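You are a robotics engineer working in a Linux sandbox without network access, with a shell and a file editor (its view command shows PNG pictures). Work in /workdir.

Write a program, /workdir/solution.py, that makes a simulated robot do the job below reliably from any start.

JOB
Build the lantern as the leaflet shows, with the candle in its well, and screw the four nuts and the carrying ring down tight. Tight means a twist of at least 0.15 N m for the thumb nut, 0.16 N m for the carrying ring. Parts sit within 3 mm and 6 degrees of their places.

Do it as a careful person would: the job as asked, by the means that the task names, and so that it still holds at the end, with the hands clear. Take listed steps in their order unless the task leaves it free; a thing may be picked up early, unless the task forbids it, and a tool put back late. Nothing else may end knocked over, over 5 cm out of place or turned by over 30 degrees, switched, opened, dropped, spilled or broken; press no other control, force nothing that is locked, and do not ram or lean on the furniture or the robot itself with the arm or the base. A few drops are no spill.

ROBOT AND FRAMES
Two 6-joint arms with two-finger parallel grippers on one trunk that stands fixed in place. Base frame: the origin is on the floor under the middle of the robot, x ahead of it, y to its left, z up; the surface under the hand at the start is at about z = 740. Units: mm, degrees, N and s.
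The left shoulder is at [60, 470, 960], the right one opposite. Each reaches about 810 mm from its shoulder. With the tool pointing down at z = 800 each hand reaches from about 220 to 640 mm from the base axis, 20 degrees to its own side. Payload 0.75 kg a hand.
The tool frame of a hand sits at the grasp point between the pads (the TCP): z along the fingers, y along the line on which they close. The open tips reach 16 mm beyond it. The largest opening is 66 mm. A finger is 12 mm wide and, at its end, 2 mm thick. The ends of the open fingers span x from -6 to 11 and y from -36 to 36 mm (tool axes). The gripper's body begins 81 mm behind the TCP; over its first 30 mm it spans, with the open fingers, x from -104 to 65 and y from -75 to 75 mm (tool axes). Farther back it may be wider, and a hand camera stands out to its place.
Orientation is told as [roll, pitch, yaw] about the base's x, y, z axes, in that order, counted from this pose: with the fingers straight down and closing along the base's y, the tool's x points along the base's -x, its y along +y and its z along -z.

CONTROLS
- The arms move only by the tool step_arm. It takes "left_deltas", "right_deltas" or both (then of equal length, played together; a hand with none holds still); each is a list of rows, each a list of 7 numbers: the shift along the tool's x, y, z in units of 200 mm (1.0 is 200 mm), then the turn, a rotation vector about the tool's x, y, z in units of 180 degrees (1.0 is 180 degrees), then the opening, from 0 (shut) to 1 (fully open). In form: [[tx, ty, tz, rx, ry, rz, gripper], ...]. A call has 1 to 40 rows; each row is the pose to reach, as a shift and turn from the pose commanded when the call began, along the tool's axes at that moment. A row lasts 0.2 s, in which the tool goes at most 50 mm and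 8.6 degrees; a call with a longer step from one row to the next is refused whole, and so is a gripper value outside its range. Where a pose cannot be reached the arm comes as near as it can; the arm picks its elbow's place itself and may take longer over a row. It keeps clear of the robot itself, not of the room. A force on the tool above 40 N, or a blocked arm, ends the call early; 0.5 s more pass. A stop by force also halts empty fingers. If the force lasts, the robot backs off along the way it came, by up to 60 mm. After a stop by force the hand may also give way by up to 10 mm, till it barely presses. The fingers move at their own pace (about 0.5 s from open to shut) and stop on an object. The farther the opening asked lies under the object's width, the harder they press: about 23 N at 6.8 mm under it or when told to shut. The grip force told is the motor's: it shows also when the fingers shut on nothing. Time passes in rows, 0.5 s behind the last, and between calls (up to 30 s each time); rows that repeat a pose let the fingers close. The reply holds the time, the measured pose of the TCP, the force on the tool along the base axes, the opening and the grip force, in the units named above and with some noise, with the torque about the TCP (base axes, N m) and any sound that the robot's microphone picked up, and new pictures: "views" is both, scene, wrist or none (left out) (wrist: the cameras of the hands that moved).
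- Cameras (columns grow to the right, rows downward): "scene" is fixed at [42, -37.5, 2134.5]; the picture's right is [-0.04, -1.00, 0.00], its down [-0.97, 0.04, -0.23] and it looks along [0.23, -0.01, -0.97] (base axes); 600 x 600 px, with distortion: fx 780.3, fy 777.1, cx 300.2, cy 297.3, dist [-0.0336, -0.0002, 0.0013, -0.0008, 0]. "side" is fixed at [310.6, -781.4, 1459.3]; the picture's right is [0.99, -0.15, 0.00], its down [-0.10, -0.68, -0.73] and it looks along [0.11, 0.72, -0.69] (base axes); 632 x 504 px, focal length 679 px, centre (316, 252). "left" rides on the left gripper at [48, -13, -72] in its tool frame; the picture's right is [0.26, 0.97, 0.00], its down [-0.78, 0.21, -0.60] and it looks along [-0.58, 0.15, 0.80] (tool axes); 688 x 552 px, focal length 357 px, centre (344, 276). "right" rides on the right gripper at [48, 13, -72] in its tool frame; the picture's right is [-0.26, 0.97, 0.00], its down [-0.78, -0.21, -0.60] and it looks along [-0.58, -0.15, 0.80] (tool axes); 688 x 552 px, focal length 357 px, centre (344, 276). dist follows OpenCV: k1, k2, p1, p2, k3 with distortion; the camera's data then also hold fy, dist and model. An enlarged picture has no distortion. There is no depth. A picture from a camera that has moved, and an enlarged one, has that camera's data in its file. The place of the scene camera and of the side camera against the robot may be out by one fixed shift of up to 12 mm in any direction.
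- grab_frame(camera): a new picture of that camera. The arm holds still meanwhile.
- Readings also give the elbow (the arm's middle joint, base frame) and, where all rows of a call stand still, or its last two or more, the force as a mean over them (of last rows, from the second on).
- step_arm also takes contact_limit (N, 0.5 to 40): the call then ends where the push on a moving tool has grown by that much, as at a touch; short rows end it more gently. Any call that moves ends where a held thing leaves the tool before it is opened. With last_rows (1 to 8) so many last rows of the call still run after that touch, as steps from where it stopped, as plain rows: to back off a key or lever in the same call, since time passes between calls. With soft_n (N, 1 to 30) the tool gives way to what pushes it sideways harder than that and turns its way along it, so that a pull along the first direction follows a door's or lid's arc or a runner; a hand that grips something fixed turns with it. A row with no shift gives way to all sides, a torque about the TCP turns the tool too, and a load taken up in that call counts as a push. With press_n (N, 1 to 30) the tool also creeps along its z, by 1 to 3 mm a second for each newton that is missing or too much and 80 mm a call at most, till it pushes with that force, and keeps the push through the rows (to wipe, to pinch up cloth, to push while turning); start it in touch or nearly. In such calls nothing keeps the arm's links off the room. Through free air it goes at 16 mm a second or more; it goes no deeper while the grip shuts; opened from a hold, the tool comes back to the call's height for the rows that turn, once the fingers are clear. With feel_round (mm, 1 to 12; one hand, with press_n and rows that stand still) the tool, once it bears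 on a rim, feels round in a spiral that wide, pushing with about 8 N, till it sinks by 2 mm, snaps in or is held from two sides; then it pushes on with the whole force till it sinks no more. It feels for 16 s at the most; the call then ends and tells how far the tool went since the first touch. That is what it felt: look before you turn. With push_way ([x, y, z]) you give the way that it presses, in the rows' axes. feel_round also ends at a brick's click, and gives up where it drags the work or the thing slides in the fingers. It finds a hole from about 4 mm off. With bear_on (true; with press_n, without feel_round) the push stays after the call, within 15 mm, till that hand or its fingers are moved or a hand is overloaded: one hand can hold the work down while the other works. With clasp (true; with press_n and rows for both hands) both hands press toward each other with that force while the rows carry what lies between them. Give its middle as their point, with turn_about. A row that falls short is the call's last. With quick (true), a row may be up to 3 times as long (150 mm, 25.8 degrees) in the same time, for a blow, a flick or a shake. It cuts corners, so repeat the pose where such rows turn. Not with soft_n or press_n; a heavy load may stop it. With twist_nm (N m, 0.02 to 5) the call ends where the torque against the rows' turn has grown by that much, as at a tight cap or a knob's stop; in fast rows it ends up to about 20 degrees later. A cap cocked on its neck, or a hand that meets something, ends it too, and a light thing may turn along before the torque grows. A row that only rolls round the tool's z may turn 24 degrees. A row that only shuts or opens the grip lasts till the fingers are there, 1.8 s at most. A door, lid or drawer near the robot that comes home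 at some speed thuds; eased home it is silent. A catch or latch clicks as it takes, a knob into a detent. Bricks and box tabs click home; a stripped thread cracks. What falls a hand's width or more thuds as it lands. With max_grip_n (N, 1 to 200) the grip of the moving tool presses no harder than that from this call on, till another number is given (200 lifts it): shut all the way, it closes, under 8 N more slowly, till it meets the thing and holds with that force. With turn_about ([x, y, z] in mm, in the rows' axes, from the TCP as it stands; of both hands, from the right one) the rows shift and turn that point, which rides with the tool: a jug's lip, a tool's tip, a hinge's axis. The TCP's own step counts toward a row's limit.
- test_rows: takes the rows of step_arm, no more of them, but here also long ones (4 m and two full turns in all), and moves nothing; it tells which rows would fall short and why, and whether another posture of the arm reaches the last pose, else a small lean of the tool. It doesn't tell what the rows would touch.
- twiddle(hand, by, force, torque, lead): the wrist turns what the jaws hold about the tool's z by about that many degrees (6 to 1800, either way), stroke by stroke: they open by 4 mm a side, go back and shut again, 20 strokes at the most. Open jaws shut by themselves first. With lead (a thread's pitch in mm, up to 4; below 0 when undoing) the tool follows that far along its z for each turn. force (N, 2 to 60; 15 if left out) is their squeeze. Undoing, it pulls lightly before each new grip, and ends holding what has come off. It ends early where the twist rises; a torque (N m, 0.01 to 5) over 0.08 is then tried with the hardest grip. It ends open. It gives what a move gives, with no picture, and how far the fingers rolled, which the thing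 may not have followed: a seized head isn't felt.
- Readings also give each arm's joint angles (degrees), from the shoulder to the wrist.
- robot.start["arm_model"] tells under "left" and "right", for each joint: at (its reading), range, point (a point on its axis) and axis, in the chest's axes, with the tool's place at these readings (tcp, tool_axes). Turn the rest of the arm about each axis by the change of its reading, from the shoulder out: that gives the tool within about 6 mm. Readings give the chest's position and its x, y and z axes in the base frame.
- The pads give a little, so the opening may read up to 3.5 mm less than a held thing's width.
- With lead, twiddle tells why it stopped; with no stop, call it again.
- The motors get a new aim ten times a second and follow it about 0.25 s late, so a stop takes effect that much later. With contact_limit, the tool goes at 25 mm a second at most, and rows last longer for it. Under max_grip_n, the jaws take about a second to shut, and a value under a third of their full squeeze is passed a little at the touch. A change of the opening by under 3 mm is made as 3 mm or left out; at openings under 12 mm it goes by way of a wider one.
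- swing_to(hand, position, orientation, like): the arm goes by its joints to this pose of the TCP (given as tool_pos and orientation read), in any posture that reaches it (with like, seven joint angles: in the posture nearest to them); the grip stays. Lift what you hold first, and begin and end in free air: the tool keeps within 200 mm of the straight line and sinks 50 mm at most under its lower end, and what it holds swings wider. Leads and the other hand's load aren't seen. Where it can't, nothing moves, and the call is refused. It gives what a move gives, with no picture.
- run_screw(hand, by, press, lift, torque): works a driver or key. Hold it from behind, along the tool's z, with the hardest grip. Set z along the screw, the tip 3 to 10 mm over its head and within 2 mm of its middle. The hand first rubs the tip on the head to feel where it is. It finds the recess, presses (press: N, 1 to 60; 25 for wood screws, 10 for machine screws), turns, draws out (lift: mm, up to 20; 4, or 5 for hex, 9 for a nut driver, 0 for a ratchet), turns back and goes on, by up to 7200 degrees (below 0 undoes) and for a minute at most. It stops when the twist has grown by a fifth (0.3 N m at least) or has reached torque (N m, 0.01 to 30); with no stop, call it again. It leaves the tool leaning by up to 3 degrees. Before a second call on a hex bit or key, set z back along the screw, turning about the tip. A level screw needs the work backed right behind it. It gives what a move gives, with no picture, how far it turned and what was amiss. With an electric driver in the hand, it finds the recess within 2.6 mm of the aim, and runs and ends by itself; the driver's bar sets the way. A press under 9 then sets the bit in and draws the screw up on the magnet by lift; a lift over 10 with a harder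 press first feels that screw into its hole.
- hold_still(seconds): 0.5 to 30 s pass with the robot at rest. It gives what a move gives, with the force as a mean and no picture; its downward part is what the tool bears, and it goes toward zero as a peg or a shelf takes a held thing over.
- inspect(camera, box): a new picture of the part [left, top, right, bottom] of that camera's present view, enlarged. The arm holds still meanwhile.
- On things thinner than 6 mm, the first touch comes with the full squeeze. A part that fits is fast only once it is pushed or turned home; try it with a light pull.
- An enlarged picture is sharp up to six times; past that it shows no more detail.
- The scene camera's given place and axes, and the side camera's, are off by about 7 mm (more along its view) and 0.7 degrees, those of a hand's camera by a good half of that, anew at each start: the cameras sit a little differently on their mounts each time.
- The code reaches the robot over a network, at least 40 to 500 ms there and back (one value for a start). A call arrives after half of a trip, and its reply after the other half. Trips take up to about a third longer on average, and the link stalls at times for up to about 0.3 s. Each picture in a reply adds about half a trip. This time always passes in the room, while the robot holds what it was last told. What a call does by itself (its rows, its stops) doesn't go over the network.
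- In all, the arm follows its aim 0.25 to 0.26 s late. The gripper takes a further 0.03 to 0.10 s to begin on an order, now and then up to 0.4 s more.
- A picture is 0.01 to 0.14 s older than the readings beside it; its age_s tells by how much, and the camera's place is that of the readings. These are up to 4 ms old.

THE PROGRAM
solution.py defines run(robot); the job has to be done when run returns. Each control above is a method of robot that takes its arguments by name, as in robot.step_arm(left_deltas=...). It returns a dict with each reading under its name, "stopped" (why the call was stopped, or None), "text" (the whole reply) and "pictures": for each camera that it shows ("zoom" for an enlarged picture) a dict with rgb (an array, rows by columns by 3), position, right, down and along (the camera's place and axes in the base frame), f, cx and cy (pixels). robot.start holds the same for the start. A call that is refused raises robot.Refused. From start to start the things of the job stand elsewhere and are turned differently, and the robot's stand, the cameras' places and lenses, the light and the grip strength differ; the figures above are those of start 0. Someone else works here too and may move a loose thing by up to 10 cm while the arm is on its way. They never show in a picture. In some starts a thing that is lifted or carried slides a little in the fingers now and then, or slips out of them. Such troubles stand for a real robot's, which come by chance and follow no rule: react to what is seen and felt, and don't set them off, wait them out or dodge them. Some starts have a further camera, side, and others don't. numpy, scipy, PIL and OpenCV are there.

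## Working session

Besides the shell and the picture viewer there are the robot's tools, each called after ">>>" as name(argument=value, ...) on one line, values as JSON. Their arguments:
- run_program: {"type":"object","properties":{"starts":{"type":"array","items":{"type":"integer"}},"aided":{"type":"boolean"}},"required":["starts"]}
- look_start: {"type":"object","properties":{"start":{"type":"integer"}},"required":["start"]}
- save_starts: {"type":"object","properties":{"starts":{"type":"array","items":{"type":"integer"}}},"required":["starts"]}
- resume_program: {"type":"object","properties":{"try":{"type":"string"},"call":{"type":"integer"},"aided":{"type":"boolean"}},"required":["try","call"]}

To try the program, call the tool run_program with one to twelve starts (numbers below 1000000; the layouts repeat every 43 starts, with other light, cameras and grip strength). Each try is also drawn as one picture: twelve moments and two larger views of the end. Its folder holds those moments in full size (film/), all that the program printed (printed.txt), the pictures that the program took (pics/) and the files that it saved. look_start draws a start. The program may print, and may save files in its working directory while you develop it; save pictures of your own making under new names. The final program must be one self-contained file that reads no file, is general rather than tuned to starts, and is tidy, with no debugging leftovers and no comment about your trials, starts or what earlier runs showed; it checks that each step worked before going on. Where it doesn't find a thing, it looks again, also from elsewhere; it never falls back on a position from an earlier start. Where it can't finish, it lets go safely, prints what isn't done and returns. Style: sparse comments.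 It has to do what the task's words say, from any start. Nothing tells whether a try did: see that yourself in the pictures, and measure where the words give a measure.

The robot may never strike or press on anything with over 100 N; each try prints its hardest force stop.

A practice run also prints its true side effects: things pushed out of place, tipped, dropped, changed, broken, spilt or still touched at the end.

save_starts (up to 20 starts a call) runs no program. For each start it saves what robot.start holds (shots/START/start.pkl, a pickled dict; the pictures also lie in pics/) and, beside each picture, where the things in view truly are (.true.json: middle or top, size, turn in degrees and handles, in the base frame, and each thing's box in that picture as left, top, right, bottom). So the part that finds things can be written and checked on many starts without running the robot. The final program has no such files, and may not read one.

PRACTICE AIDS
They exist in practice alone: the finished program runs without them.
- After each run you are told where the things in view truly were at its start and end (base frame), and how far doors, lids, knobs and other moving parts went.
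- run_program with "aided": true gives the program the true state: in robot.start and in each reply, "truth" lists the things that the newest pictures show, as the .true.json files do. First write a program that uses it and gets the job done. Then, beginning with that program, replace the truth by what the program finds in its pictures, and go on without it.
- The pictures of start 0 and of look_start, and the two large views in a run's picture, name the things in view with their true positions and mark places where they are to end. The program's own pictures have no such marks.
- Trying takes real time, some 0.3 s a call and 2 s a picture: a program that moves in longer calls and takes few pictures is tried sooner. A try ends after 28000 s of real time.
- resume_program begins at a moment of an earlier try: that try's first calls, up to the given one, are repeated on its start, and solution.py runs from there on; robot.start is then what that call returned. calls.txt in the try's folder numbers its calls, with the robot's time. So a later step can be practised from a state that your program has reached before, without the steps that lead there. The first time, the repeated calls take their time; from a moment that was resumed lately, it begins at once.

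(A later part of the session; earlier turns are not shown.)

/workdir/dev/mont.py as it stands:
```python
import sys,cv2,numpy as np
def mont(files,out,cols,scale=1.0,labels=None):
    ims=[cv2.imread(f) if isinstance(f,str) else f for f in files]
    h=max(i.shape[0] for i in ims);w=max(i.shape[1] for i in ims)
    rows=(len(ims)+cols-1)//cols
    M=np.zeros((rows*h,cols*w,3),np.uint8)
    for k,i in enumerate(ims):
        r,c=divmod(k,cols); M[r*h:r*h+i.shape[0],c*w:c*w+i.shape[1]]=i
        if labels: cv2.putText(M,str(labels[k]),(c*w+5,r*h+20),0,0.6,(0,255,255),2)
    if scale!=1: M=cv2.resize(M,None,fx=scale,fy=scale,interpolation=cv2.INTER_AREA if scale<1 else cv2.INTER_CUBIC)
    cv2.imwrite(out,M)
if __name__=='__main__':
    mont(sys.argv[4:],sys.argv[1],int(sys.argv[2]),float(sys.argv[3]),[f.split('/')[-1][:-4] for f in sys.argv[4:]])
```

>>> run_program(starts=[0], aided=true)

```text
start 0: the program ran to its end; ended at 2 s after 10 calls; force stops 0; side effects: none; picture: runs/004_start0/film.png
truly, at the start (base frame, mm): lantern base middle [433.0, -37.0, 819.0], turned 172.0 degrees; grooved corner post middle [460.0, -180.0, 810.0], turned -90.0 degrees; lantern pane middle [380.0, 150.0, 803.0], turned -90.0 degrees; grooved corner post middle [530.0, -180.0, 810.0], turned 0.0 degrees; lantern pane middle [430.0, 150.0, 803.0], turned -90.0 degrees; grooved corner post middle [460.0, -250.0, 810.0], turned 0.0 degrees; lantern pane middle [480.0, 150.0, 803.0], turned -90.0 degrees; grooved corner post middle [530.0, -250.0, 810.0], turned 90.0 degrees; lantern pane middle [530.0, 150.0, 803.0], turned -90.0 degrees; flameless pillar candle middle [271.0, 254.0, 778.0], turned -132.0 degrees; lantern roof middle [497.0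, -363.0, 774.0], turned 167.0 degrees; copper cowl middle [418.0, 289.0, 748.0], turned 6.0 degrees; thumb nut middle [316.0, -59.0, 746.0], turned 127.0 degrees; thumb nut middle [268.0, -346.0, 746.0], turned -88.0 degrees; thumb nut middle [237.0, 107.0, 746.0], turned 133.0 degrees; thumb nut middle [270.0, -98.0, 746.0], turned 33.0 degrees
truly, at the end (base frame, mm): lantern base middle [433.0, -37.0, 819.0], turned 172.0 degrees; grooved corner post middle [460.0, -180.0, 810.0], turned -90.0 degrees; lantern pane middle [380.0, 150.0, 803.0], turned -90.0 degrees; grooved corner post middle [530.0, -180.0, 810.0], turned 0.0 degrees; lantern pane middle [430.0, 150.0, 803.0], turned -90.0 degrees; grooved corner post middle [460.0, -250.0, 810.0], turned 0.0 degrees; lantern pane middle [480.0, 150.0, 803.0], turned -90.0 degrees; grooved corner post middle [530.0, -250.0, 810.0], turned 90.0 degrees; lantern pane middle [530.0, 150.0, 803.0], turned -90.0 degrees; flameless pillar candle middle [271.0, 254.0, 778.0], turned -132.0 degrees; lantern roof middle [497.0, -363.0, 774.0], turned 167.0 degrees; copper cowl middle [418.0, 289.0, 748.0], turned 6.0 degrees; thumb nut middle [316.0, -59.0, 746.0], turned 127.0 degrees; thumb nut middle [268.0, -346.0, 746.0], turned -88.0 degrees; thumb nut middle [237.0, 107.0, 746.0], turned 133.0 degrees; thumb nut middle [270.0, -98.0, 746.0], turned 33.0 degrees
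 -37.5, 2134.5]), 'right': array([-0.037 , -0.9993,  0.    ]), 'down': array([-0.9727,  0.036 , -0.2295]), 'along': array([ 0.2293, -0.0085, -0.9733]), 'f': 3325.5, 'cx': 814.0, 'cy': 975.7, 'age_s': 0.028, 'rgb': (600, 600, 3)}
3 0.5129170417785645 4.27 times; it has an f, cx and cy of its own {'position': array([  42. ,  -37.5, 2134.5]), 'right': array([-0.037 , -0.9993,  0.    ]), 'down': array([-0.9727,  0.036 , -0.2295]), 'along': array([ 0.2293, -0.0085, -0.9733]), 'f': 3331.3, 'cx': 300.5, 'cy': 1062.7, 'age_s': 0.038, 'rgb': (600, 600, 3)}
4 0.4330718517303467 3.15 times; it has an f, cx and cy of its own {'position': array([ 310.6, -781.4, 1459.3]), 'right': array([ 0.9886, -0.1506,  0.    ]), 'down': array([-0.1034, -0.6787, -0.7271]), 'along': array([ 0.1095,  0.7188, -0.6866]), 'f': 2138.9, 'cx': 287.6, 'cy': 352.8, 'age_s': 0.02, 'rgb': (504, 632, 3)}
5 0.3791375160217285 3.36 times; it has an f, cx and cy of its own {'position': array([ 310.6, -781.4, 1459.3]), 'right': array([ 0.9886, -0.1506,  0.    ]), 'down': array([-0.1034, -0.6787, -0.7271]), 'along': array([ 0.1095,  0.7188, -0.6866]), 'f': 2281.5, 'cx': 50.6, 'cy': 57.1, 'age_s': 0.053, 'rgb': (504, 632, 3)}
6 0.39109063148498535 4.03 times; it has an f, cx and cy of its own {'position': array([ 310.6, -781.4, 1459.3]), 'right': array([ 0.9886, -0.1506,  0.    ]), 'down': array([-0.1034, -0.6787, -0.7271]), 'along': array([ 0.1095,  0.7188, -0.6866]), 'f': 2737.8, 'cx': -103.3, 'cy': -495.9, 'age_s': 0.039, 'rgb': (504, 632, 3)}
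7 0.3944849967956543 4.20 times; it has an f, cx and cy of its own {'position': array([ 310.6, -781.4, 1459.3]), 'right': array([ 0.9886, -0.1506,  0.    ]), 'down': array([-0.1034, -0.6787, -0.7271]), 'along': array([ 0.1095,  0.7188, -0.6866]), 'f': 2851.9, 'cx': 677.2, 'cy': 260.4, 'age_s': 0.035, 'rgb': (504, 632, 3)}
8 0.43765711784362793 4.20 times; it has an f, cx and cy of its own {'position': array([ 310.6, -781.4, 1459.3]), 'right': array([ 0.9886, -0.1506,  0.    ]), 'down': array([-0.1034, -0.6787, -0.7271]), 'along': array([ 0.1095,  0.7188, -0.6866]), 'f': 2851.9, 'cx': 299.2, 'cy': 680.4, 'age_s': 0.021, 'rgb': (504, 632, 3)}
9 0.45319271087646484 4.51 times; it has an f, cx and cy of its own {'position': array([ 310.6, -781.4, 1459.3]), 'right': array([ 0.9886, -0.1506,  0.    ]), 'down': array([-0.1034, -0.6787, -0.7271]), 'along': array([ 0.1095,  0.7188, -0.6866]), 'f': 3065.3, 'cx': 613.9, 'cy': 757.6, 'age_s': 0.021, 'rgb': (504, 632, 3)}
```

```bash
cd /workdir; ls -R runs/004_start0 | head -50; head -c 1500 runs/004_start0/printed.txt; cat runs/004_start0/calls.txt; D=runs/004_start0; python3 dev/mont.py view/a.png 2 1 $D/z{0,1,2,3}.png;  python3 dev/mont.py view/b.png 3 1 $D/z{4,5,6,7,8,9}.png
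```

```text
runs/004_start0:
calls.txt
film
film.png
pics
printed.txt
solution.py
z0.png
z1.png
z2.png
z3.png
z4.png
z5.png
z6.png
z7.png
z8.png
z9.png

runs/004_start0/film:
00_0s.png
01_0s.png
02_0s.png
03_0s.png
04_0s.png
05_0s.png
06_2s.png
07_2s.png
08_2s.png
09_2s.png
10_2s.png
11_2s.png

runs/004_start0/pics:
000_left.json
000_left.png
000_right.json
000_right.png
000_scene.json
000_scene.png
000_side.json
000_side.png
001_zoom.json
001_zoom.png
002_zoom.json
002_zoom.png
003_zoom.json
003_zoom.png
004_zoom.json
004_zoom.png
005_zoom.json
dict_keys(['stopped', 'text', 'time_s', 'left_tool_pos', 'left_orientation', 'left_contact_force', 'left_moment', 'left_finger_gap', 'left_grip_force', 'left_joint angles', 'left_elbow', 'right_tool_pos', 'right_orientation', 'right_contact_force', 'right_moment', 'right_finger_gap', 'right_grip_force', 'right_joint angles', 'right_elbow', 'chest position', 'chest axes', 'truth', 'pictures', 'arm_model'])
['Refused', 'start']
{'name': 'lantern base', 'centre': [433.0, -37.0, 819.0], 'size': [144.0, 144.0, 157.0], 'yaw': 172.0, 'tilt': 0, 'foot_top_z': [740.0, 897.0]}
{'name': 'grooved corner post', 'centre': [460.0, -180.0, 810.0], 'size': [22.0, 22.0, 120.0], 'yaw': -90.0, 'tilt': 0, 'foot_top_z': [750.0, 870.0]}
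{'name': 'lantern pane', 'centre': [380.0, 150.0, 803.0], 'size': [87.0, 3.0, 114.0], 'yaw': -90.0, 'tilt': 0, 'foot_top_z': [746.0, 859.0]}
{'name': 'grooved corner post', 'centre': [530.0, -180.0, 810.0], 'size': [22.0, 22.0, 120.0], 'yaw': 0.0, 'tilt': 0, 'foot_top_z': [750.0, 870.0]}
{'name': 'lantern pane', 'centre': [430.0, 150.0, 803.0], 'size': [87.0, 3.0, 114.0], 'yaw': -90.0, 'tilt': 0, 'foot_top_z': [746.0, 859.0]}
{'name': 'grooved corner post', 'centre': [460.0, -250.0, 810.0], 'size': [22.0, 22.0, 120.0], 'yaw': 0.0, 'tilt': 0, 'foot_top_z': [750.0, 870.0]}
{'name': 'lantern pane', 'centre': [480.0, 150.0, 803.0], 'size': [87.0, 3.0, 114.0], 'yaw': -90.0, 'tilt': 0, 'foot_top_z': [746.0, 859.0]}
{'name': 'grooved corner post', 'centre': [530.0, -250.0,1 0.1 s inspect
2 0.3 s inspect
3 0.6 s inspect
4 0.8 s inspect
5 1.0 s inspect
6 1.2 s inspect
7 1.4 s inspect
8 1.6 s inspect
9 1.8 s inspect
10 2.1 s inspect
```

View /workdir/view/a.png

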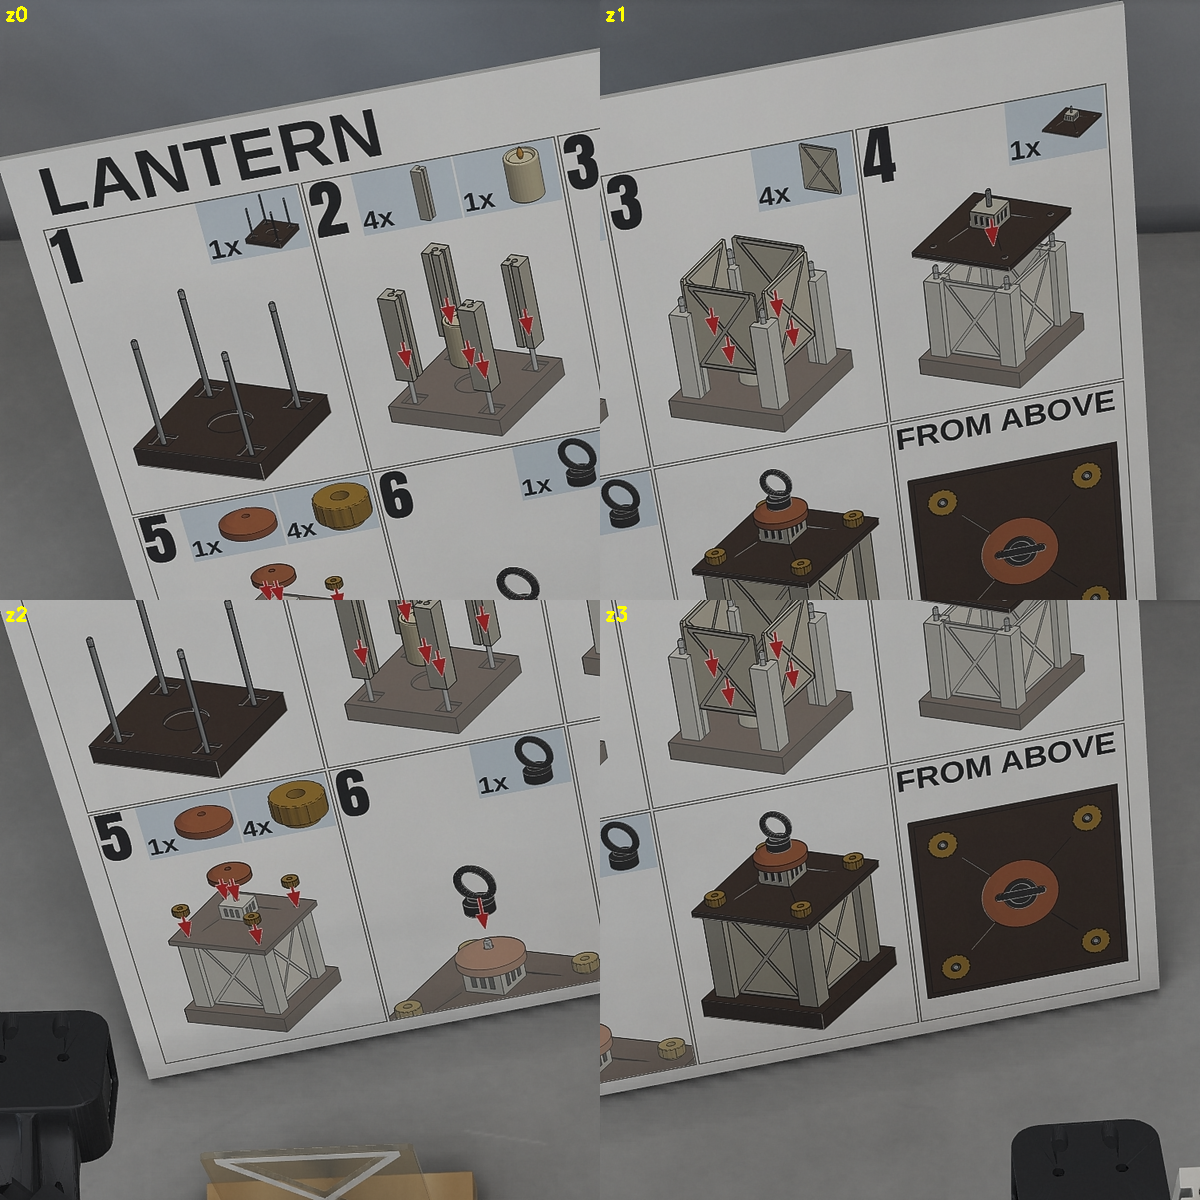

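View /workdir/view/b.png

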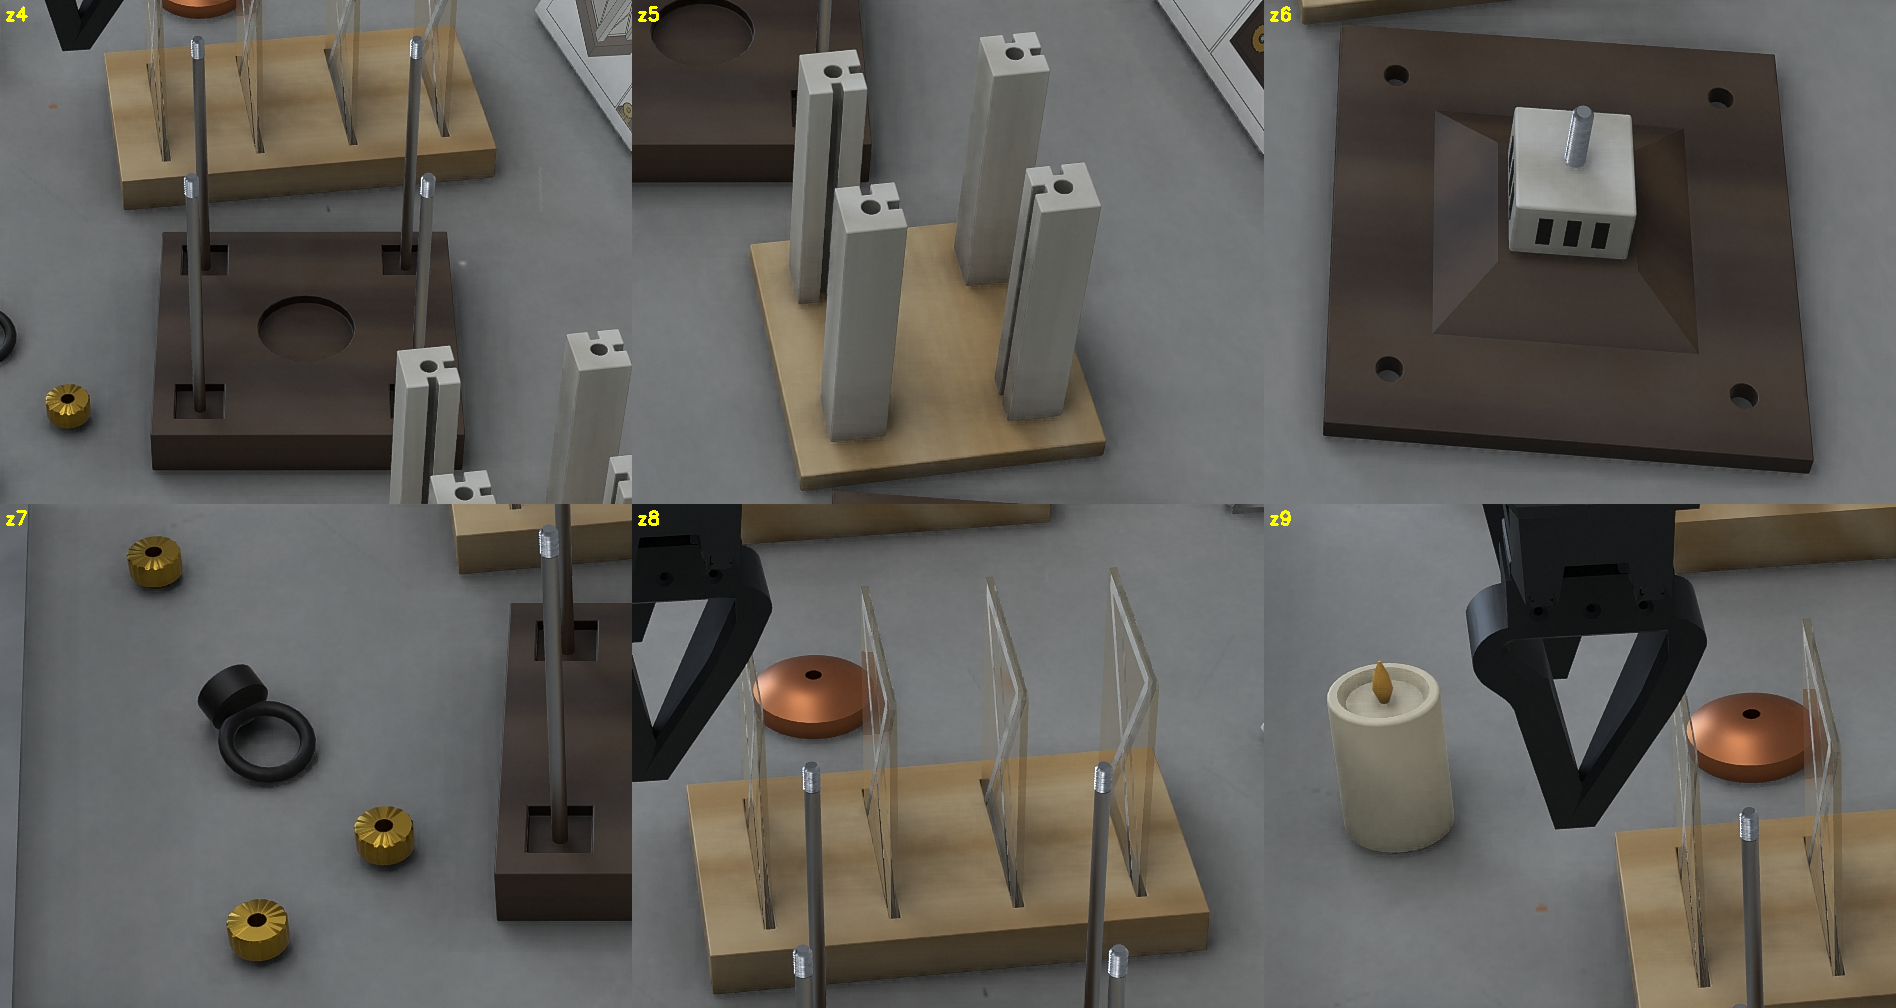

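```bash
cd /workdir; cat > solution.py <<'E'
import numpy as np, cv2, time, os, sys
from scipy.spatial.transform import Rotation as Rot
def run(robot):
    print(os.getcwd(), os.cpu_count())
    def show(r,h='right'):
        print(r['time_s'],r['stopped'],r[h+'_tool_pos'],r[h+'_orientation'],r[h+'_contact_force'],r[h+'_moment'],r[h+'_joint angles'],r[h+'_finger_gap'])
    def mv(d,n=1,g=1,hold=0,**k):
        d=np.array(d,float); d[:3]/=200; d[3:]/=180
        rows=[list(d*(i+1)/n)+[g] for i in range(n)]+[list(d)+[g]]*hold
        t=time.time()
        r=robot.step_arm(right_deltas=rows,**k)
        print('%.2f'%(time.time()-t),(d*[200,200,200,180,180,180]).round(1),end=' '); show(r); return r
    r=mv([0,0,0,0,0,0]); print(r['text']); print(r.keys())
    r=mv([0,0,50,0,0,0],3); print(r['text'])
    r=mv([0,0,0,0,0,0],5)
    for ax in range(3):
        for s in (1,-1):
            for i in range(8):
                d=[0]*6; d[ax]=s*1.0
                mv(d)
    for ax in range(3,6):
        for s in (1,-1):
            for i in range(5):
                d=[0]*6; d[ax]=s*0.5
                mv(d)
    r=robot.test_rows(right_deltas=[[-0.25*i,0,0,0,0,0,1] for i in range(1,8)]); print(r)
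E
```

```text
(no output)
```

>>> run_program(starts=[0])

```text
start 0: the program ran to its end; ended at 70 s after 82 calls; force stops 0; side effects: none; picture: runs/005_start0/film.png
truly, at the start (base frame, mm): lantern base middle [433.0, -37.0, 819.0], turned 172.0 degrees; grooved corner post middle [460.0, -180.0, 810.0], turned -90.0 degrees; lantern pane middle [380.0, 150.0, 803.0], turned -90.0 degrees; grooved corner post middle [530.0, -180.0, 810.0], turned 0.0 degrees; lantern pane middle [430.0, 150.0, 803.0], turned -90.0 degrees; grooved corner post middle [460.0, -250.0, 810.0], turned 0.0 degrees; lantern pane middle [480.0, 150.0, 803.0], turned -90.0 degrees; grooved corner post middle [530.0, -250.0, 810.0], turned 90.0 degrees; lantern pane middle [530.0, 150.0, 803.0], turned -90.0 degrees; flameless pillar candle middle [271.0, 254.0, 778.0], turned -132.0 degrees; lantern roof middle [497.0, -363.0, 774.0], turned 167.0 degrees; copper cowl middle [418.0, 289.0, 748.0], turned 6.0 degrees; thumb nut middle [316.0, -59.0, 746.0], turned 127.0 degrees; thumb nut middle [268.0, -346.0, 746.0], turned -88.0 degrees; thumb nut middle [237.0, 107.0, 746.0], turned 133.0 degrees; thumb nut middle [270.0, -98.0, 746.0], turned 33.0 degrees
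truly, at the end (base frame, mm): lantern base middle [433.0, -37.0, 819.0], turned 172.0 degrees; grooved corner post middle [460.0, -180.0, 810.0], turned -90.0 degrees; lantern pane middle [380.0, 150.0, 803.0], turned -90.0 degrees; grooved corner post middle [530.0, -180.0, 810.0], turned 0.0 degrees; lantern pane middle [430.0, 150.0, 803.0], turned -90.0 degrees; grooved corner post middle [460.0, -250.0, 810.0], turned 0.0 degrees; lantern pane middle [480.0, 150.0, 803.0], turned -90.0 degrees; grooved corner post middle [530.0, -250.0, 810.0], turned 90.0 degrees; lantern pane middle [530.0, 150.0, 803.0], turned -90.0 degrees; flameless pillar candle middle [271.0, 254.0, 778.0], turned -132.0 degrees; lantern roof middle [497.0, -363.0, 774.0], turned 167.0 degrees; copper cowl middle [418.0, 289.0, 748.0], turned 6.0 degrees; thumb nut middle [316.0, -59.0, 746.0], turned 127.0 degrees; thumb nut middle [268.0, -346.0, 746.0], turned -88.0 degrees; thumb nut middle [237.0, 107.0, 746.0], turned 133.0 degrees; thumb nut middle [270.0, -98.0, 746.0], turned 33.0 degrees
-113.1, 975.3] [-0.8, 1.8, 0.3] [1.6, 2.3, -0.2] [-0.05, 0.09, 0.04] [51.9, 20.4, 0.0, 78.4, 1.0, 83.0, 51.4] 66.0
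0.45 [ 0.   0.   0.   0.  -0.5  0. ] 60.1 None [334.5, -112.5, 975.2] [-1.1, 1.4, 0.3] [1.8, 2.4, 0.9] [-0.02, 0.03, -0.02] [52.3, 20.3, 0.0, 78.4, 0.5, 83.0, 51.8] 66.0
0.45 [ 0.   0.   0.   0.  -0.5  0. ] 61.0 None [335.3, -112.9, 973.3] [-1.1, 1.1, 0.3] [1.7, 2.3, -0.2] [-0.01, 0.08, -0.04] [52.3, 20.3, 0.0, 78.8, 0.2, 82.4, 51.8] 66.0
0.46 [0.  0.  0.  0.  0.  0.5] 61.9 None [335.5, -112.3, 973.0] [-1.1, 0.7, -0.2] [2.1, 2.8, 0.7] [-0.01, 0.1, -0.03] [52.4, 20.3, 0.0, 78.9, 0.0, 82.1, 52.5] 66.0
0.67 [0.  0.  0.  0.  0.  0.5] 62.7 None [335.3, -112.5, 972.7] [-1.1, 0.7, -0.6] [2.8, 2.2, -0.1] [-0.06, 0.04, -0.02] [52.4, 20.3, 0.0, 79.0, 0.0, 82.1, 53.0] 66.0
0.43 [0.  0.  0.  0.  0.  0.5] 63.5 None [335.3, -112.5, 972.7] [-1.1, 0.7, -1.0] [2.2, 2.2, -0.2] [-0.03, 0.02, 0.01] [52.4, 20.3, 0.0, 79.0, 0.0, 82.1, 53.4] 66.0
0.45 [0.  0.  0.  0.  0.  0.5] 64.3 None [335.2, -112.6, 972.8] [-1.1, 0.7, -1.5] [2.0, 2.0, 0.6] [-0.05, 0.03, -0.02] [52.4, 20.3, 0.0, 79.0, 0.0, 82.1, 53.9] 66.0
0.45 [0.  0.  0.  0.  0.  0.5] 65.2 None [335.2, -112.6, 972.8] [-1.1, 0.7, -2.0] [1.6, 3.0, 0.2] [-0.04, 0.03, 0.02] [52.4, 20.2, 0.0, 79.0, 0.0, 82.1, 54.4] 66.0
0.43 [ 0.   0.   0.   0.   0.  -0.5] 66.0 None [335.1, -112.7, 972.9] [-1.1, 0.7, -2.0] [1.7, 2.4, 0.3] [-0.07, 0.06, -0.01] [52.4, 20.2, 0.0, 79.1, 0.0, 82.1, 54.4] 66.0
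0.49 [ 0.   0.   0.   0.   0.  -0.5] 66.9 None [335.1, -112.7, 972.9] [-1.1, 0.7, -1.4] [2.8, 1.8, 0.3] [-0.01, -0.03, 0.03] [52.4, 20.2, 0.0, 79.1, 0.0, 82.1, 53.8] 66.0
0.69 [ 0.   0.   0.   0.   0.  -0.5] 67.7 None [335.0, -112.8, 972.9] [-1.1, 0.7, -1.1] [2.0, 2.4, 0.0] [-0.06, -0.01, -0.02] [52.4, 20.2, 0.0, 79.1, 0.0, 82.0, 53.5] 66.0
0.46 [ 0.   0.   0.   0.   0.  -0.5] 68.5 None [335.0, -112.8, 973.0] [-1.1, 0.7, -0.6] [2.0, 2.5, 0.8] [-0.04, 0.05, 0.01] [52.4, 20.2, 0.0, 79.1, 0.0, 82.0, 53.0] 66.0
0.39 [ 0.   0.   0.   0.   0.  -0.5] 69.4 None [335.1, -112.9, 973.0] [-1.1, 0.7, -0.1] [2.0, 2.6, -0.1] [0.0, -0.03, 0.04] [52.4, 20.1, 0.0, 79.1, 0.0, 82.0, 52.5] 66.0
{'stopped': None, 'text': 'right hand would fall short: row 4, 5, 6, 7 (row 4: the arm is stretched; short by 39.0 mm and 0.0 degrees; no clear posture reaches the last pose from here)', 'right hand would fall short': 'row 4, 5, 6, 7 (row 4: the arm is stretched; short by 39.0 mm and 0.0 degrees; no clear posture reaches the last pose from here)', 'pictures': {}}
```

```bash
cd /workdir; cat runs/005_start0/printed.txt | cut -c1-190 | sed 's/None //' | head -120
```

```text
/workdir/runs/005_start0 2
0.46 [0. 0. 0. 0. 0. 0.] 0.8 [334.8, -112.3, 1027.8] [-0.7, 0.5, 0.2] [-0.9, -0.2, 0.2] [0.01, -0.06, 0.01] [52.5, 19.0, 0.0, 70.4, 0.0, 91.5, 52.2] 66.0
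time_s: 0.8
left_tool_pos: [366.5, 200.7, 1003.0]
left_orientation: [0.7, 0.5, -0.2]
left_contact_force: [0.4, -0.2, 0.1]
left_mean force: [0.1, 0.02, 0.23]
left_moment: [0.0, 0.0, 0.0]
left_finger_gap: 66.0
left_grip_force: 0.1
left_joint angles: [41.4, 10.7, 0.0, 87.2, -0.2, 83.0, 41.2]
left_elbow: [146.1, 395.0, 1243.9]
right_tool_pos: [334.8, -112.3, 1027.8]
right_orientation: [-0.7, 0.5, 0.2]
right_contact_force: [-0.9, -0.2, 0.2]
right_mean force: [0.15, -0.49, -0.25]
right_moment: [0.01, -0.06, 0.01]
right_finger_gap: 66.0
right_grip_force: 0.0
right_joint angles: [52.5, 19.0, 0.0, 70.4, 0.0, 91.5, 52.2]
right_elbow: [154.0, -347.9, 1224.1]
right joints allow a turn about the tool's z of: [120.0, -220.0]
chest position: [-0.0, 0.2, 960.0]
chest axes: [[1.0, 0.0, 0.0], [0.0, 1.0, 0.0], [0.0, 0.0, 1.0]]
dict_keys(['stopped', 'text', 'time_s', 'left_tool_pos', 'left_orientation', 'left_contact_force', 'left_mean force', 'left_moment', 'left_finger_gap', 'left_grip_force', 'left_joint angles'
0.62 [ 0.  0. 50.  0.  0.  0.] 2.1 [334.5, -112.8, 984.5] [-0.3, 0.1, 0.2] [0.2, 0.1, 0.7] [-0.06, 0.06, -0.01] [52.5, 19.1, 0.0, 78.6, 0.0, 82.7, 52.2] 66.0
time_s: 2.1
left_tool_pos: [366.5, 200.7, 1003.0]
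left_orientation: [0.7, 0.5, -0.2]
left_contact_force: [0.1, -0.1, 0.9]
left_moment: [0.0, 0.02, 0.01]
left_finger_gap: 66.0
left_grip_force: 0.1
left_joint angles: [41.4, 10.7, 0.0, 87.3, -0.2, 83.0, 41.2]
left_elbow: [146.1, 395.0, 1243.9]
right_tool_pos: [334.5, -112.8, 984.5]
right_orientation: [-0.3, 0.1, 0.2]
right_contact_force: [0.2, 0.1, 0.7]
right_moment: [-0.06, 0.06, -0.01]
right_finger_gap: 66.0
right_grip_force: 0.0
right_joint angles: [52.5, 19.1, 0.0, 78.6, 0.0, 82.7, 52.2]
right_elbow: [154.0, -347.9, 1224.1]
right joints allow a turn about the tool's z of: [120.0, -220.0]
chest position: [-0.0, 0.2, 960.0]
chest axes: [[1.0, 0.0, 0.0], [0.0, 1.0, 0.0], [0.0, 0.0, 1.0]]
0.75 [0. 0. 0. 0. 0. 0.] 3.7 [334.6, -112.8, 983.5] [-0.3, 0.2, 0.2] [0.2, 0.0, 1.0] [-0.05, 0.05, 0.02] [52.5, 19.1, 0.0, 78.7, 0.0, 82.6, 52.2] 66.0
0.47 [1. 0. 0. 0. 0. 0.] 4.5 [334.6, -113.1, 982.6] [-0.3, 0.2, 0.2] [0.4, 0.6, 2.0] [-0.11, 0.03, -0.04] [52.5, 19.1, 0.0, 78.9, 0.0, 82.4, 52.2] 66.0
0.50 [1. 0. 0. 0. 0. 0.] 5.4 [334.5, -113.1, 982.4] [-0.3, 0.2, 0.2] [-0.3, 0.6, 1.0] [-0.04, -0.02, 0.02] [52.5, 19.1, 0.0, 78.9, 0.0, 82.3, 52.2] 66.0
0.60 [1. 0. 0. 0. 0. 0.] 6.2 [333.4, -113.9, 980.5] [-0.5, 0.4, 0.2] [0.5, 1.3, 1.4] [-0.07, 0.03, 0.06] [52.5, 19.1, 0.0, 79.3, 0.0, 82.3, 52.2] 66.0
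0.42 [1. 0. 0. 0. 0. 0.] 7.0 [332.3, -113.4, 979.4] [-0.6, 0.4, 0.3] [1.4, 0.9, 0.2] [-0.07, 0.03, 0.02] [52.6, 19.1, 0.0, 79.5, 0.0, 82.2, 52.3] 66.0
0.41 [1. 0. 0. 0. 0. 0.] 7.9 [331.5, -112.9, 979.2] [-0.6, 0.4, 0.3] [0.9, 1.2, 1.1] [-0.07, -0.01, 0.01] [52.8, 19.1, 0.0, 79.5, 0.0, 82.2, 52.5] 66.0
0.41 [1. 0. 0. 0. 0. 0.] 8.7 [330.0, -113.4, 978.0] [-0.8, 0.6, 0.2] [0.8, 2.1, 0.8] [-0.1, 0.0, 0.0] [52.9, 19.1, 0.0, 79.7, 0.0, 82.2, 52.6] 66.0
0.45 [1. 0. 0. 0. 0. 0.] 9.6 [329.4, -113.0, 977.8] [-0.8, 0.6, 0.2] [1.3, 0.7, 0.8] [-0.07, 0.05, 0.02] [53.0, 19.1, 0.0, 79.8, 0.0, 82.1, 52.7] 66.0
0.47 [1. 0. 0. 0. 0. 0.] 10.5 [328.5, -113.3, 976.9] [-0.9, 0.7, 0.2] [1.8, 1.7, 0.0] [-0.07, 0.01, 0.0] [53.0, 19.1, 0.0, 80.0, 0.0, 82.1, 52.7] 66.0
0.58 [-1.  0.  0.  0.  0.  0.] 11.3 [328.1, -113.3, 976.5] [-0.9, 0.7, 0.2] [1.1, 2.6, 0.8] [-0.09, 0.02, 0.03] [53.1, 19.1, 0.0, 80.1, 0.0, 82.0, 52.8] 66.0
0.40 [-1.  0.  0.  0.  0.  0.] 12.1 [328.1, -113.3, 976.5] [-0.9, 0.7, 0.2] [1.2, 0.6, 0.5] [-0.09, -0.01, -0.01] [53.1, 19.1, 0.0, 80.1, 0.0, 82.0, 52.8] 66.0
0.43 [-1.  0.  0.  0.  0.  0.] 12.9 [328.1, -113.3, 976.5] [-0.9, 0.7, 0.2] [0.1, -0.2, -0.4] [-0.03, 0.02, 0.03] [53.1, 19.1, 0.0, 80.1, 0.0, 82.0, 52.8] 66.0
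0.44 [-1.  0.  0.  0.  0.  0.] 13.8 [328.6, -113.5, 976.6] [-0.9, 0.7, 0.2] [-1.3, -1.8, 0.1] [0.0, -0.04, -0.01] [53.0, 19.1, 0.0, 80.1, 0.0, 82.0, 52.7] 66.0
0.41 [-1.  0.  0.  0.  0.  0.] 14.6 [329.4, -113.7, 976.7] [-0.9, 0.7, 0.2] [-1.4, -2.0, 0.0] [0.01, -0.04, 0.0] [52.9, 19.1, 0.0, 80.1, 0.0, 82.0, 52.6] 66.0
0.43 [-1.  0.  0.  0.  0.  0.] 15.5 [330.7, -114.1, 977.2] [-0.8, 0.6, 0.2] [-1.6, -2.2, -0.7] [-0.01, -0.03, 0.0] [52.7, 19.1, 0.0, 80.0, 0.0, 82.0, 52.5] 66.0
0.42 [-1.  0.  0.  0.  0.  0.] 16.3 [331.7, -112.9, 978.8] [-0.6, 0.4, 0.2] [-1.8, -3.6, -0.8] [0.05, -0.04, 0.03] [52.7, 19.1, 0.0, 79.6, 0.0, 82.0, 52.4] 66.0
0.57 [-1.  0.  0.  0.  0.  0.] 17.1 [332.4, -113.2, 979.6] [-0.5, 0.4, 0.2] [-2.1, -1.7, -1.1] [0.05, -0.06, 0.02] [52.6, 19.1, 0.0, 79.5, 0.0, 82.1, 52.4] 66.0
0.40 [0. 1. 0. 0. 0. 0.] 17.9 [333.2, -112.2, 979.4] [-0.5, 0.4, 0.2] [-2.3, -2.6, -0.8] [0.07, -0.07, 0.01] [52.6, 19.3, 0.0, 79.1, 0.0, 82.1, 52.4] 66.0
0.49 [0. 1. 0. 0. 0. 0.] 18.9 [333.6, -111.9, 980.0] [-0.5, 0.4, 0.2] [-1.9, -3.6, -0.9] [0.05, -0.07, -0.02] [52.6, 19.4, 0.0, 78.9, 0.0, 82.3, 52.4] 66.0
0.45 [0. 1. 0. 0. 0. 0.] 19.7 [334.1, -111.1, 979.3] [-0.5, 0.4, 0.2] [-1.4, -3.0, -1.2] [0.04, -0.05, 0.02] [52.6, 19.6, 0.0, 78.7, 0.0, 82.3, 52.4] 66.0
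0.45 [0. 1. 0. 0. 0. 0.] 20.6 [334.2, -110.9, 979.6] [-0.5, 0.4, 0.2] [-1.1, -1.5, -0.8] [0.08, -0.05, 0.0] [52.6, 19.7, 0.0, 78.6, 0.0, 82.4, 52.4] 66.0
0.42 [0. 1. 0. 0. 0. 0.] 21.4 [334.6, -110.3, 979.2] [-0.5, 0.4, 0.2] [-2.6, -2.8, -1.5] [0.05, -0.08, -0.01] [52.6, 19.9, 0.0, 78.4, 0.0, 82.4, 52.3] 66.0
0.59 [0. 1. 0. 0. 0. 0.] 22.2 [335.3, -109.3, 979.4] [-0.5, 0.4, 0.2] [-1.0, -2.7, -0.7] [0.06, -0.11, 0.0] [52.6, 20.1, 0.0, 78.0, 0.0, 82.6, 52.3] 66.0
0.48 [0. 1. 0. 0. 0. 0.] 23.1 [335.0, -108.2, 979.2] [-0.5, 0.4, 0.2] [-1.2, -3.2, -0.8] [0.03, -0.04, 0.05] [52.7, 20.2, 0.0, 77.8, 0.0, 82.7, 52.5] 66.0
0.45 [0. 1. 0. 0. 0. 0.] 23.9 [334.8, -107.2, 979.6] [-0.5, 0.4, 0.2] [-2.2, -2.4, -1.4] [0.06, -0.03, 0.0] [52.9, 20.3, 0.0, 77.5, 0.0, 82.8, 52.6] 66.0
0.47 [ 0. -1.  0.  0.  0.  0.] 24.7 [334.7, -107.0, 979.8] [-0.5, 0.4, 0.2] [-0.6, -1.9, 0.4] [-0.04, -0.01, 0.03] [52.9, 20.4, 0.0, 77.5, 0.0, 82.8, 52.6] 66.0
0.48 [ 0. -1.  0.  0.  0.  0.] 25.6 [334.7, -107.0, 979.7] [-0.5, 0.4, 0.2] [0.3, -0.6, 0.3] [-0.02, -0.01, -0.02] [52.9, 20.4, 0.0, 77.5, 0.0, 82.8, 52.6] 66.0
0.46 [ 0. -1.  0.  0.  0.  0.] 26.4 [334.7, -107.0, 979.6] [-0.5, 0.4, 0.2] [0.7, 0.1, 1.5] [-0.07, -0.02, -0.01] [52.9, 20.4, 0.0, 77.5, 0.0, 82.8, 52.6] 66.0
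0.67 [ 0. -1.  0.  0.  0.  0.] 27.3 [334.2, -108.3, 978.2] [-0.7, 0.6, 0.2] [0.7, 2.3, 1.7] [-0.05, 0.01, -0.02] [52.8, 20.4, 0.0, 77.8, 0.0, 82.8, 52.5] 66.0
0.42 [ 0. -1.  0.  0.  0.  0.] 28.1 [333.9, -109.4, 976.7] [-0.9, 0.7, 0.2] [0.9, 2.7, 1.7] [-0.06, 0.04, 0.01] [52.8, 20.4, 0.0, 78.1, 0.1, 82.7, 52.5] 66.0
0.41 [ 0. -1.  0.  0.  0.  0.] 29.0 [333.7, -109.8, 975.5] [-1.0, 0.8, 0.2] [0.8, 2.1, 0.0] [-0.08, 0.07, -0.02] [52.8, 20.4, 0.0, 78.3, 0.1, 82.6, 52.5] 66.0
0.41 [ 0. -1.  0.  0.  0.  0.] 29.8 [334.0, -110.6, 974.7] [-1.0, 0.8, 0.2] [1.8, 3.1, 2.2] [-0.1, 0.04, 0.0] [52.6, 20.3, 0.0, 78.5, 0.1, 82.5, 52.4] 66.0
0.46 [ 0. -1.  0.  0.  0.  0.] 30.6 [333.9, -112.0, 972.8] [-1.2, 1.0, 0.2] [2.8, 3.1, 0.6] [-0.08, 0.03, 0.01] [52.6, 20.3, 0.0, 78.9, 0.1, 82.4, 52.3] 66.0
0.47 [0. 0. 1. 0. 0. 0.] 31.5 [333.9, -112.1, 972.8] [-1.2, 1.0, 0.2] [2.1, 2.5, 1.4] [-0.09, 0.06, 0.04] [52.6, 20.3, 0.0, 78.9, 0.1, 82.4, 52.3] 66.0
0.62 [0. 0. 1. 0. 0. 0.] 32.3 [334.1, -111.8, 972.4] [-1.1, 0.9, 0.2] [1.7, 3.0, 0.5] [-0.07, 0.02, -0.04] [52.5, 20.3, 0.0, 79.0, 0.1, 82.1, 52.3] 66.0
0.46 [0. 0. 1. 0. 0. 0.] 33.1 [334.2, -111.8, 971.9] [-1.0, 0.8, 0.2] [2.6, 2.1, 0.6] [-0.1, 0.04, 0.02] [52.5, 20.3, 0.0, 79.1, 0.1, 81.9, 52.3] 66.0
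0.48 [0. 0. 1. 0. 0. 0.] 34.0 [334.1, -112.1, 971.2] [-1.1, 0.9, 0.2] [2.2, 2.6, 0.7] [-0.09, 0.06, -0.01] [52.5, 20.3, 0.0, 79.3, 0.1, 81.8, 52.3] 66.0
0.50 [0. 0. 1. 0. 0. 0.] 34.8 [334.3, -112.0, 971.0] [-1.0, 0.8, 0.2] [2.7, 2.3, 0.1] [-0.12, 0.03, 0.01] [52.5, 20.3, 0.0, 79.4, 0.1, 81.7, 52.3] 66.0
0.48 [0. 0. 1. 0. 0. 0.] 35.7 [334.2, -112.0, 970.4] [-0.9, 0.8, 0.2] [1.7, 2.4, 0.6] [-0.05, 0.04, 0.0] [52.5, 20.2, 0.0, 79.5, 0.1, 81.5, 52.3] 66.0
0.37 [0. 0. 1. 0. 0. 0.] 36.5 [334.3, -111.9, 970.3] [-0.9, 0.7, 0.2] [1.7, 1.9, 0.8] [-0.05, 0.01, 0.01] [52.5, 20.2, 0.0, 79.5, 0.1, 81.4, 52.3] 66.0
0.57 [0. 0. 1. 0. 0. 0.] 37.3 [334.1, -112.4, 968.4] [-0.9, 0.8, 0.2] [1.8, 1.6, 0.5] [-0.09, 0.06, 0.0] [52.5, 20.2, 0.0, 79.9, 0.1, 81.1, 52.2] 66.0
0.39 [ 0.  0. -1.  0.  0.  0.] 38.2 [334.1, -112.4, 968.3] [-0.9, 0.8, 0.2] [1.4, 1.7, 1.2] [-0.01, 0.04, -0.03] [52.5, 20.2, 0.0, 79.9, 0.1, 81.1, 52.2] 66.0
0.38 [ 0.  0. -1.  0.  0.  0.] 39.0 [334.1, -112.5, 968.3] [-0.9, 0.8, 0.2] [0.2, 0.8, -0.4] [0.0, -0.03, 0.02] [52.5, 20.2, 0.0, 79.9, 0.1, 81.1, 52.2] 66.0
0.42 [ 0.  0. -1.  0.  0.  0.] 39.8 [334.1, -112.5, 968.4] [-0.9, 0.8, 0.2] [1.0, 0.1, -1.0] [0.07, -0.06, -0.03] [52.5, 20.2, 0.0, 79.9, 0.1, 81.1, 52.2] 66.0
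0.48 [ 0.  0. -1.  0.  0.  0.] 40.7 [333.5, -112.7, 968.6] [-1.1, 0.9, 0.2] [-0.6, 0.6, -0.3] [0.06, -0.07, -0.01] [52.5, 20.2, 0.0, 79.9, 0.1, 81.3, 52.2] 66.0
0.47 [ 0.  0. -1.  0.  0.  0.] 41.5 [333.4, -113.3, 969.4] [-1.2, 1.0, 0.2] [0.3, -1.1, -0.1] [0.1, -0.06, 0.0] [52.5, 20.2, 0.0, 79.8, 0.1, 81.6, 52.2] 66.0
0.67 [ 0.  0. -1.  0.  0.  0.] 42.4 [333.3, -113.4, 969.7] [-1.2, 1.0, 0.2] [-0.2, -0.1, -1.7] [0.05, -0.05, 0.03] [52.5, 20.2, 0.0, 79.7, 0.1, 81.7, 52.2] 66.0
0.49 [ 0.  0. -1.  0.  0.  0.] 43.2 [333.2, -113.2, 970.4] [-1.3, 1.0, 0.2] [0.0, -0.1, -1.5] [0.07, -0.06, 0.0] [52.5, 20.2, 0.0, 79.6, 0.1, 81.9, 52.2] 66.0
0.44 [ 0.  0. -1.  0.  0.  0.] 44.0 [333.3, -113.3, 971.1] [-1.3, 1.0, 0.2] [-0.6, -0.1, -2.1] [0.05, -0.08, 0.02] [52.5, 20.1, 0.0, 79.5, 0.1, 82.0, 52.2] 66.0
0.40 [0.  0.  0.  0.5 0.  0. ] 44.9 [334.1, -114.1, 973.1] [-1.6, 0.7, 0.2] [-0.7, -1.2, -2.0] [0.11, -0.06, -0.01] [52.6, 20.1, 0.0, 79.2, -0.5, 82.4, 52.4] 66.0
0.39 [0.  0.  0.  0.5 0.  0. ] 45.7 [334.2, -114.0, 975.3] [-1.8, 0.6, 0.2] [-1.1, -1.9, -1.3] [0.07, -0.04, 0.04] [52.7, 20.1, 0.0, 78.7, -0.6, 82.9, 52.5] 66.0
0.37 [0.  0.  0.  0.5 0.  0. ] 46.5 [333.8, -114.4, 977.1] [-2.2, 0.4, 0.2] [-1.8, -2.2, -1.5] [0.1, -0.01, -0.04] [52.8, 20.1, 0.0, 78.4, -1.0, 83.5, 52.7] 66.0
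0.60 [0.  0.  0.  0.5 0.  0. ] 47.4 [334.0, -114.1, 979.4] [-2.4, 0.5, 0.2] [-1.6, -3.4, -0.9] [0.05, -0.05, -0.04] [52.8, 20.3, 0.0, 77.7, -1.0, 84.3, 52.7] 66.0
0.42 [0.  0.  0.  0.5 0.  0. ] 48.2 [333.6, -114.3, 979.1] [-3.0, 0.2, 0.1] [-2.5, -3.4, -1.3] [0.12, -0.05, 0.0] [53.1, 20.4, 0.0, 77.6, -1.6, 84.5, 53.1] 66.0
0.43 [ 0.   0.   0.  -0.5  0.   0. ] 49.0 [333.6, -114.3, 979.1] [-3.0, 0.2, 0.2] [-2.1, -1.5, -1.8] [0.04, -0.04, 0.0] [53.2, 20.4, 0.0, 77.6, -1.6, 84.6, 53.1] 66.0
0.41 [ 0.   0.   0.  -0.5  0.   0. ] 49.9 [333.6, -112.0, 979.2] [-2.3, 0.3, 0.2] [0.2, 1.4, 1.0] [-0.09, 0.02, -0.03] [53.1, 20.4, 0.0, 77.6, -1.2, 84.1, 53.0] 66.0
0.47 [ 0.   0.   0.  -0.5  0.   0. ] 50.8 [334.0, -111.5, 977.6] [-1.9, 0.4, 0.1] [2.0, 1.2, 0.7] [-0.1, 0.04, 0.0] [53.0, 20.4, 0.0, 77.9, -0.8, 83.5, 52.9] 66.0
0.49 [ 0.   0.   0.  -0.5  0.   0. ] 51.6 [334.2, -112.4, 976.3] [-1.8, 0.7, 0.2] [2.2, 1.9, 0.5] [-0.12, 0.05, 0.0] [52.7, 20.4, 0.0, 78.1, -0.5, 83.3, 52.6] 66.0
0.73 [ 0.   0.   0.  -0.5  0.   0. ] 52.4 [334.5, -112.3, 972.7] [-1.5, 0.6, 0.2] [2.3, 3.0, 1.2] [-0.13, 0.04, 0.0] [52.7, 20.4, 0.0, 78.8, -0.3, 82.4, 52.5] 66.0
0.49 [0.  0.  0.  0.  0.5 0. ] 53.3 [334.1, -112.3, 972.7] [-1.3, 1.0, 0.3] [-0.4, -0.1, -1.6] [-0.01, -0.07, 0.0] [52.5, 20.4, 0.0, 78.8, 0.0, 82.4, 52.2] 66.0
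0.49 [0.  0.  0.  0.  0.5 0. ] 54.2 [333.8, -112.2, 973.0] [-1.1, 1.4, 0.3] [-0.5, 0.7, -0.9] [0.02, -0.09, 0.01] [52.4, 20.4, 0.0, 78.8, 0.5, 82.6, 52.0] 66.0
0.46 [0.  0.  0.  0.  0.5 0. ] 55.0 [333.4, -113.5, 973.4] [-1.0, 2.0, 0.4] [0.6, -1.4, -1.5] [0.09, -0.07, 0.0] [52.1, 20.3, 0.0, 78.8, 1.0, 82.9, 51.5] 66.0
0.48 [0.  0.  0.  0.  0.5 0. ] 55.9 [333.3, -113.5, 977.0] [-1.0, 2.3, 0.4] [-0.8, -0.8, -0.1] [-0.04, -0.03, -0.04] [52.0, 20.3, 0.0, 78.1, 1.2, 83.8, 51.4] 66.0
0.45 [0.  0.  0.  0.  0.5 0. ] 56.8 [333.7, -113.7, 979.3] [-0.7, 2.7, 0.3] [-1.5, -2.0, -0.1] [0.07, -0.08, 0.01] [51.7, 20.3, 0.0, 77.7, 1.7, 84.3, 51.1] 66.0
0.70 [ 0.   0.   0.   0.  -0.5  0. ] 57.6 [334.5, -113.4, 979.2] [-0.6, 2.5, 0.4] [0.4, 0.5, 0.4] [-0.01, 0.09, 0.03] [51.7, 20.4, 0.0, 77.6, 1.6, 84.1, 51.1] 66.0
0.45 [ 0.   0.   0.   0.  -0.5  0. ] 58.5 [335.4, -112.9, 979.3] [-0.5, 2.3, 0.3] [1.0, 0.5, 0.8] [-0.08, 0.07, -0.03] [51.7, 20.4, 0.0, 77.7, 1.5, 83.9, 51.1] 66.0
0.42 [ 0.   0.   0.   0.  -0.5  0. ] 59.3 [335.1, -113.1, 975.3] [-0.8, 1.8, 0.3] [1.6, 2.3, -0.2] [-0.05, 0.09, 0.04] [51.9, 20.4, 0.0, 78.4, 1.0, 83.0, 51.4] 66.0
0.45 [ 0.   0.   0.   0.  -0.5  0. ] 60.1 [334.5, -112.5, 975.2] [-1.1, 1.4, 0.3] [1.8, 2.4, 0.9] [-0.02, 0.03, -0.02] [52.3, 20.3, 0.0, 78.4, 0.5, 83.0, 51.8] 66.0
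0.45 [ 0.   0.   0.   0.  -0.5  0. ] 61.0 [335.3, -112.9, 973.3] [-1.1, 1.1, 0.3] [1.7, 2.3, -0.2] [-0.01, 0.08, -0.04] [52.3, 20.3, 0.0, 78.8, 0.2, 82.4, 51.8] 66.0
0.46 [0.  0.  0.  0.  0.  0.5] 61.9 [335.5, -112.3, 973.0] [-1.1, 0.7, -0.2] [2.1, 2.8, 0.7] [-0.01, 0.1, -0.03] [52.4, 20.3, 0.0, 78.9, 0.0, 82.1, 52.5] 66.0
0.67 [0.  0.  0.  0.  0.  0.5] 62.7 [335.3, -112.5, 972.7] [-1.1, 0.7, -0.6] [2.8, 2.2, -0.1] [-0.06, 0.04, -0.02] [52.4, 20.3, 0.0, 79.0, 0.0, 82.1, 53.0] 66.0
0.43 [0.  0.  0.  0.  0.  0.5] 63.5 [335.3, -112.5, 972.7] [-1.1, 0.7, -1.0] [2.2, 2.2, -0.2] [-0.03, 0.02, 0.01] [52.4, 20.3, 0.0, 79.0, 0.0, 82.1, 53.4] 66.0
0.45 [0.  0.  0.  0.  0.  0.5] 64.3 [335.2, -112.6, 972.8] [-1.1, 0.7, -1.5] [2.0, 2.0, 0.6] [-0.05, 0.03, -0.02] [52.4, 20.3, 0.0, 79.0, 0.0, 82.1, 53.9] 66.0
0.45 [0.  0.  0.  0.  0.  0.5] 65.2 [335.2, -112.6, 972.8] [-1.1, 0.7, -2.0] [1.6, 3.0, 0.2] [-0.04, 0.03, 0.02] [52.4, 20.2, 0.0, 79.0, 0.0, 82.1, 54.4] 66.0
```

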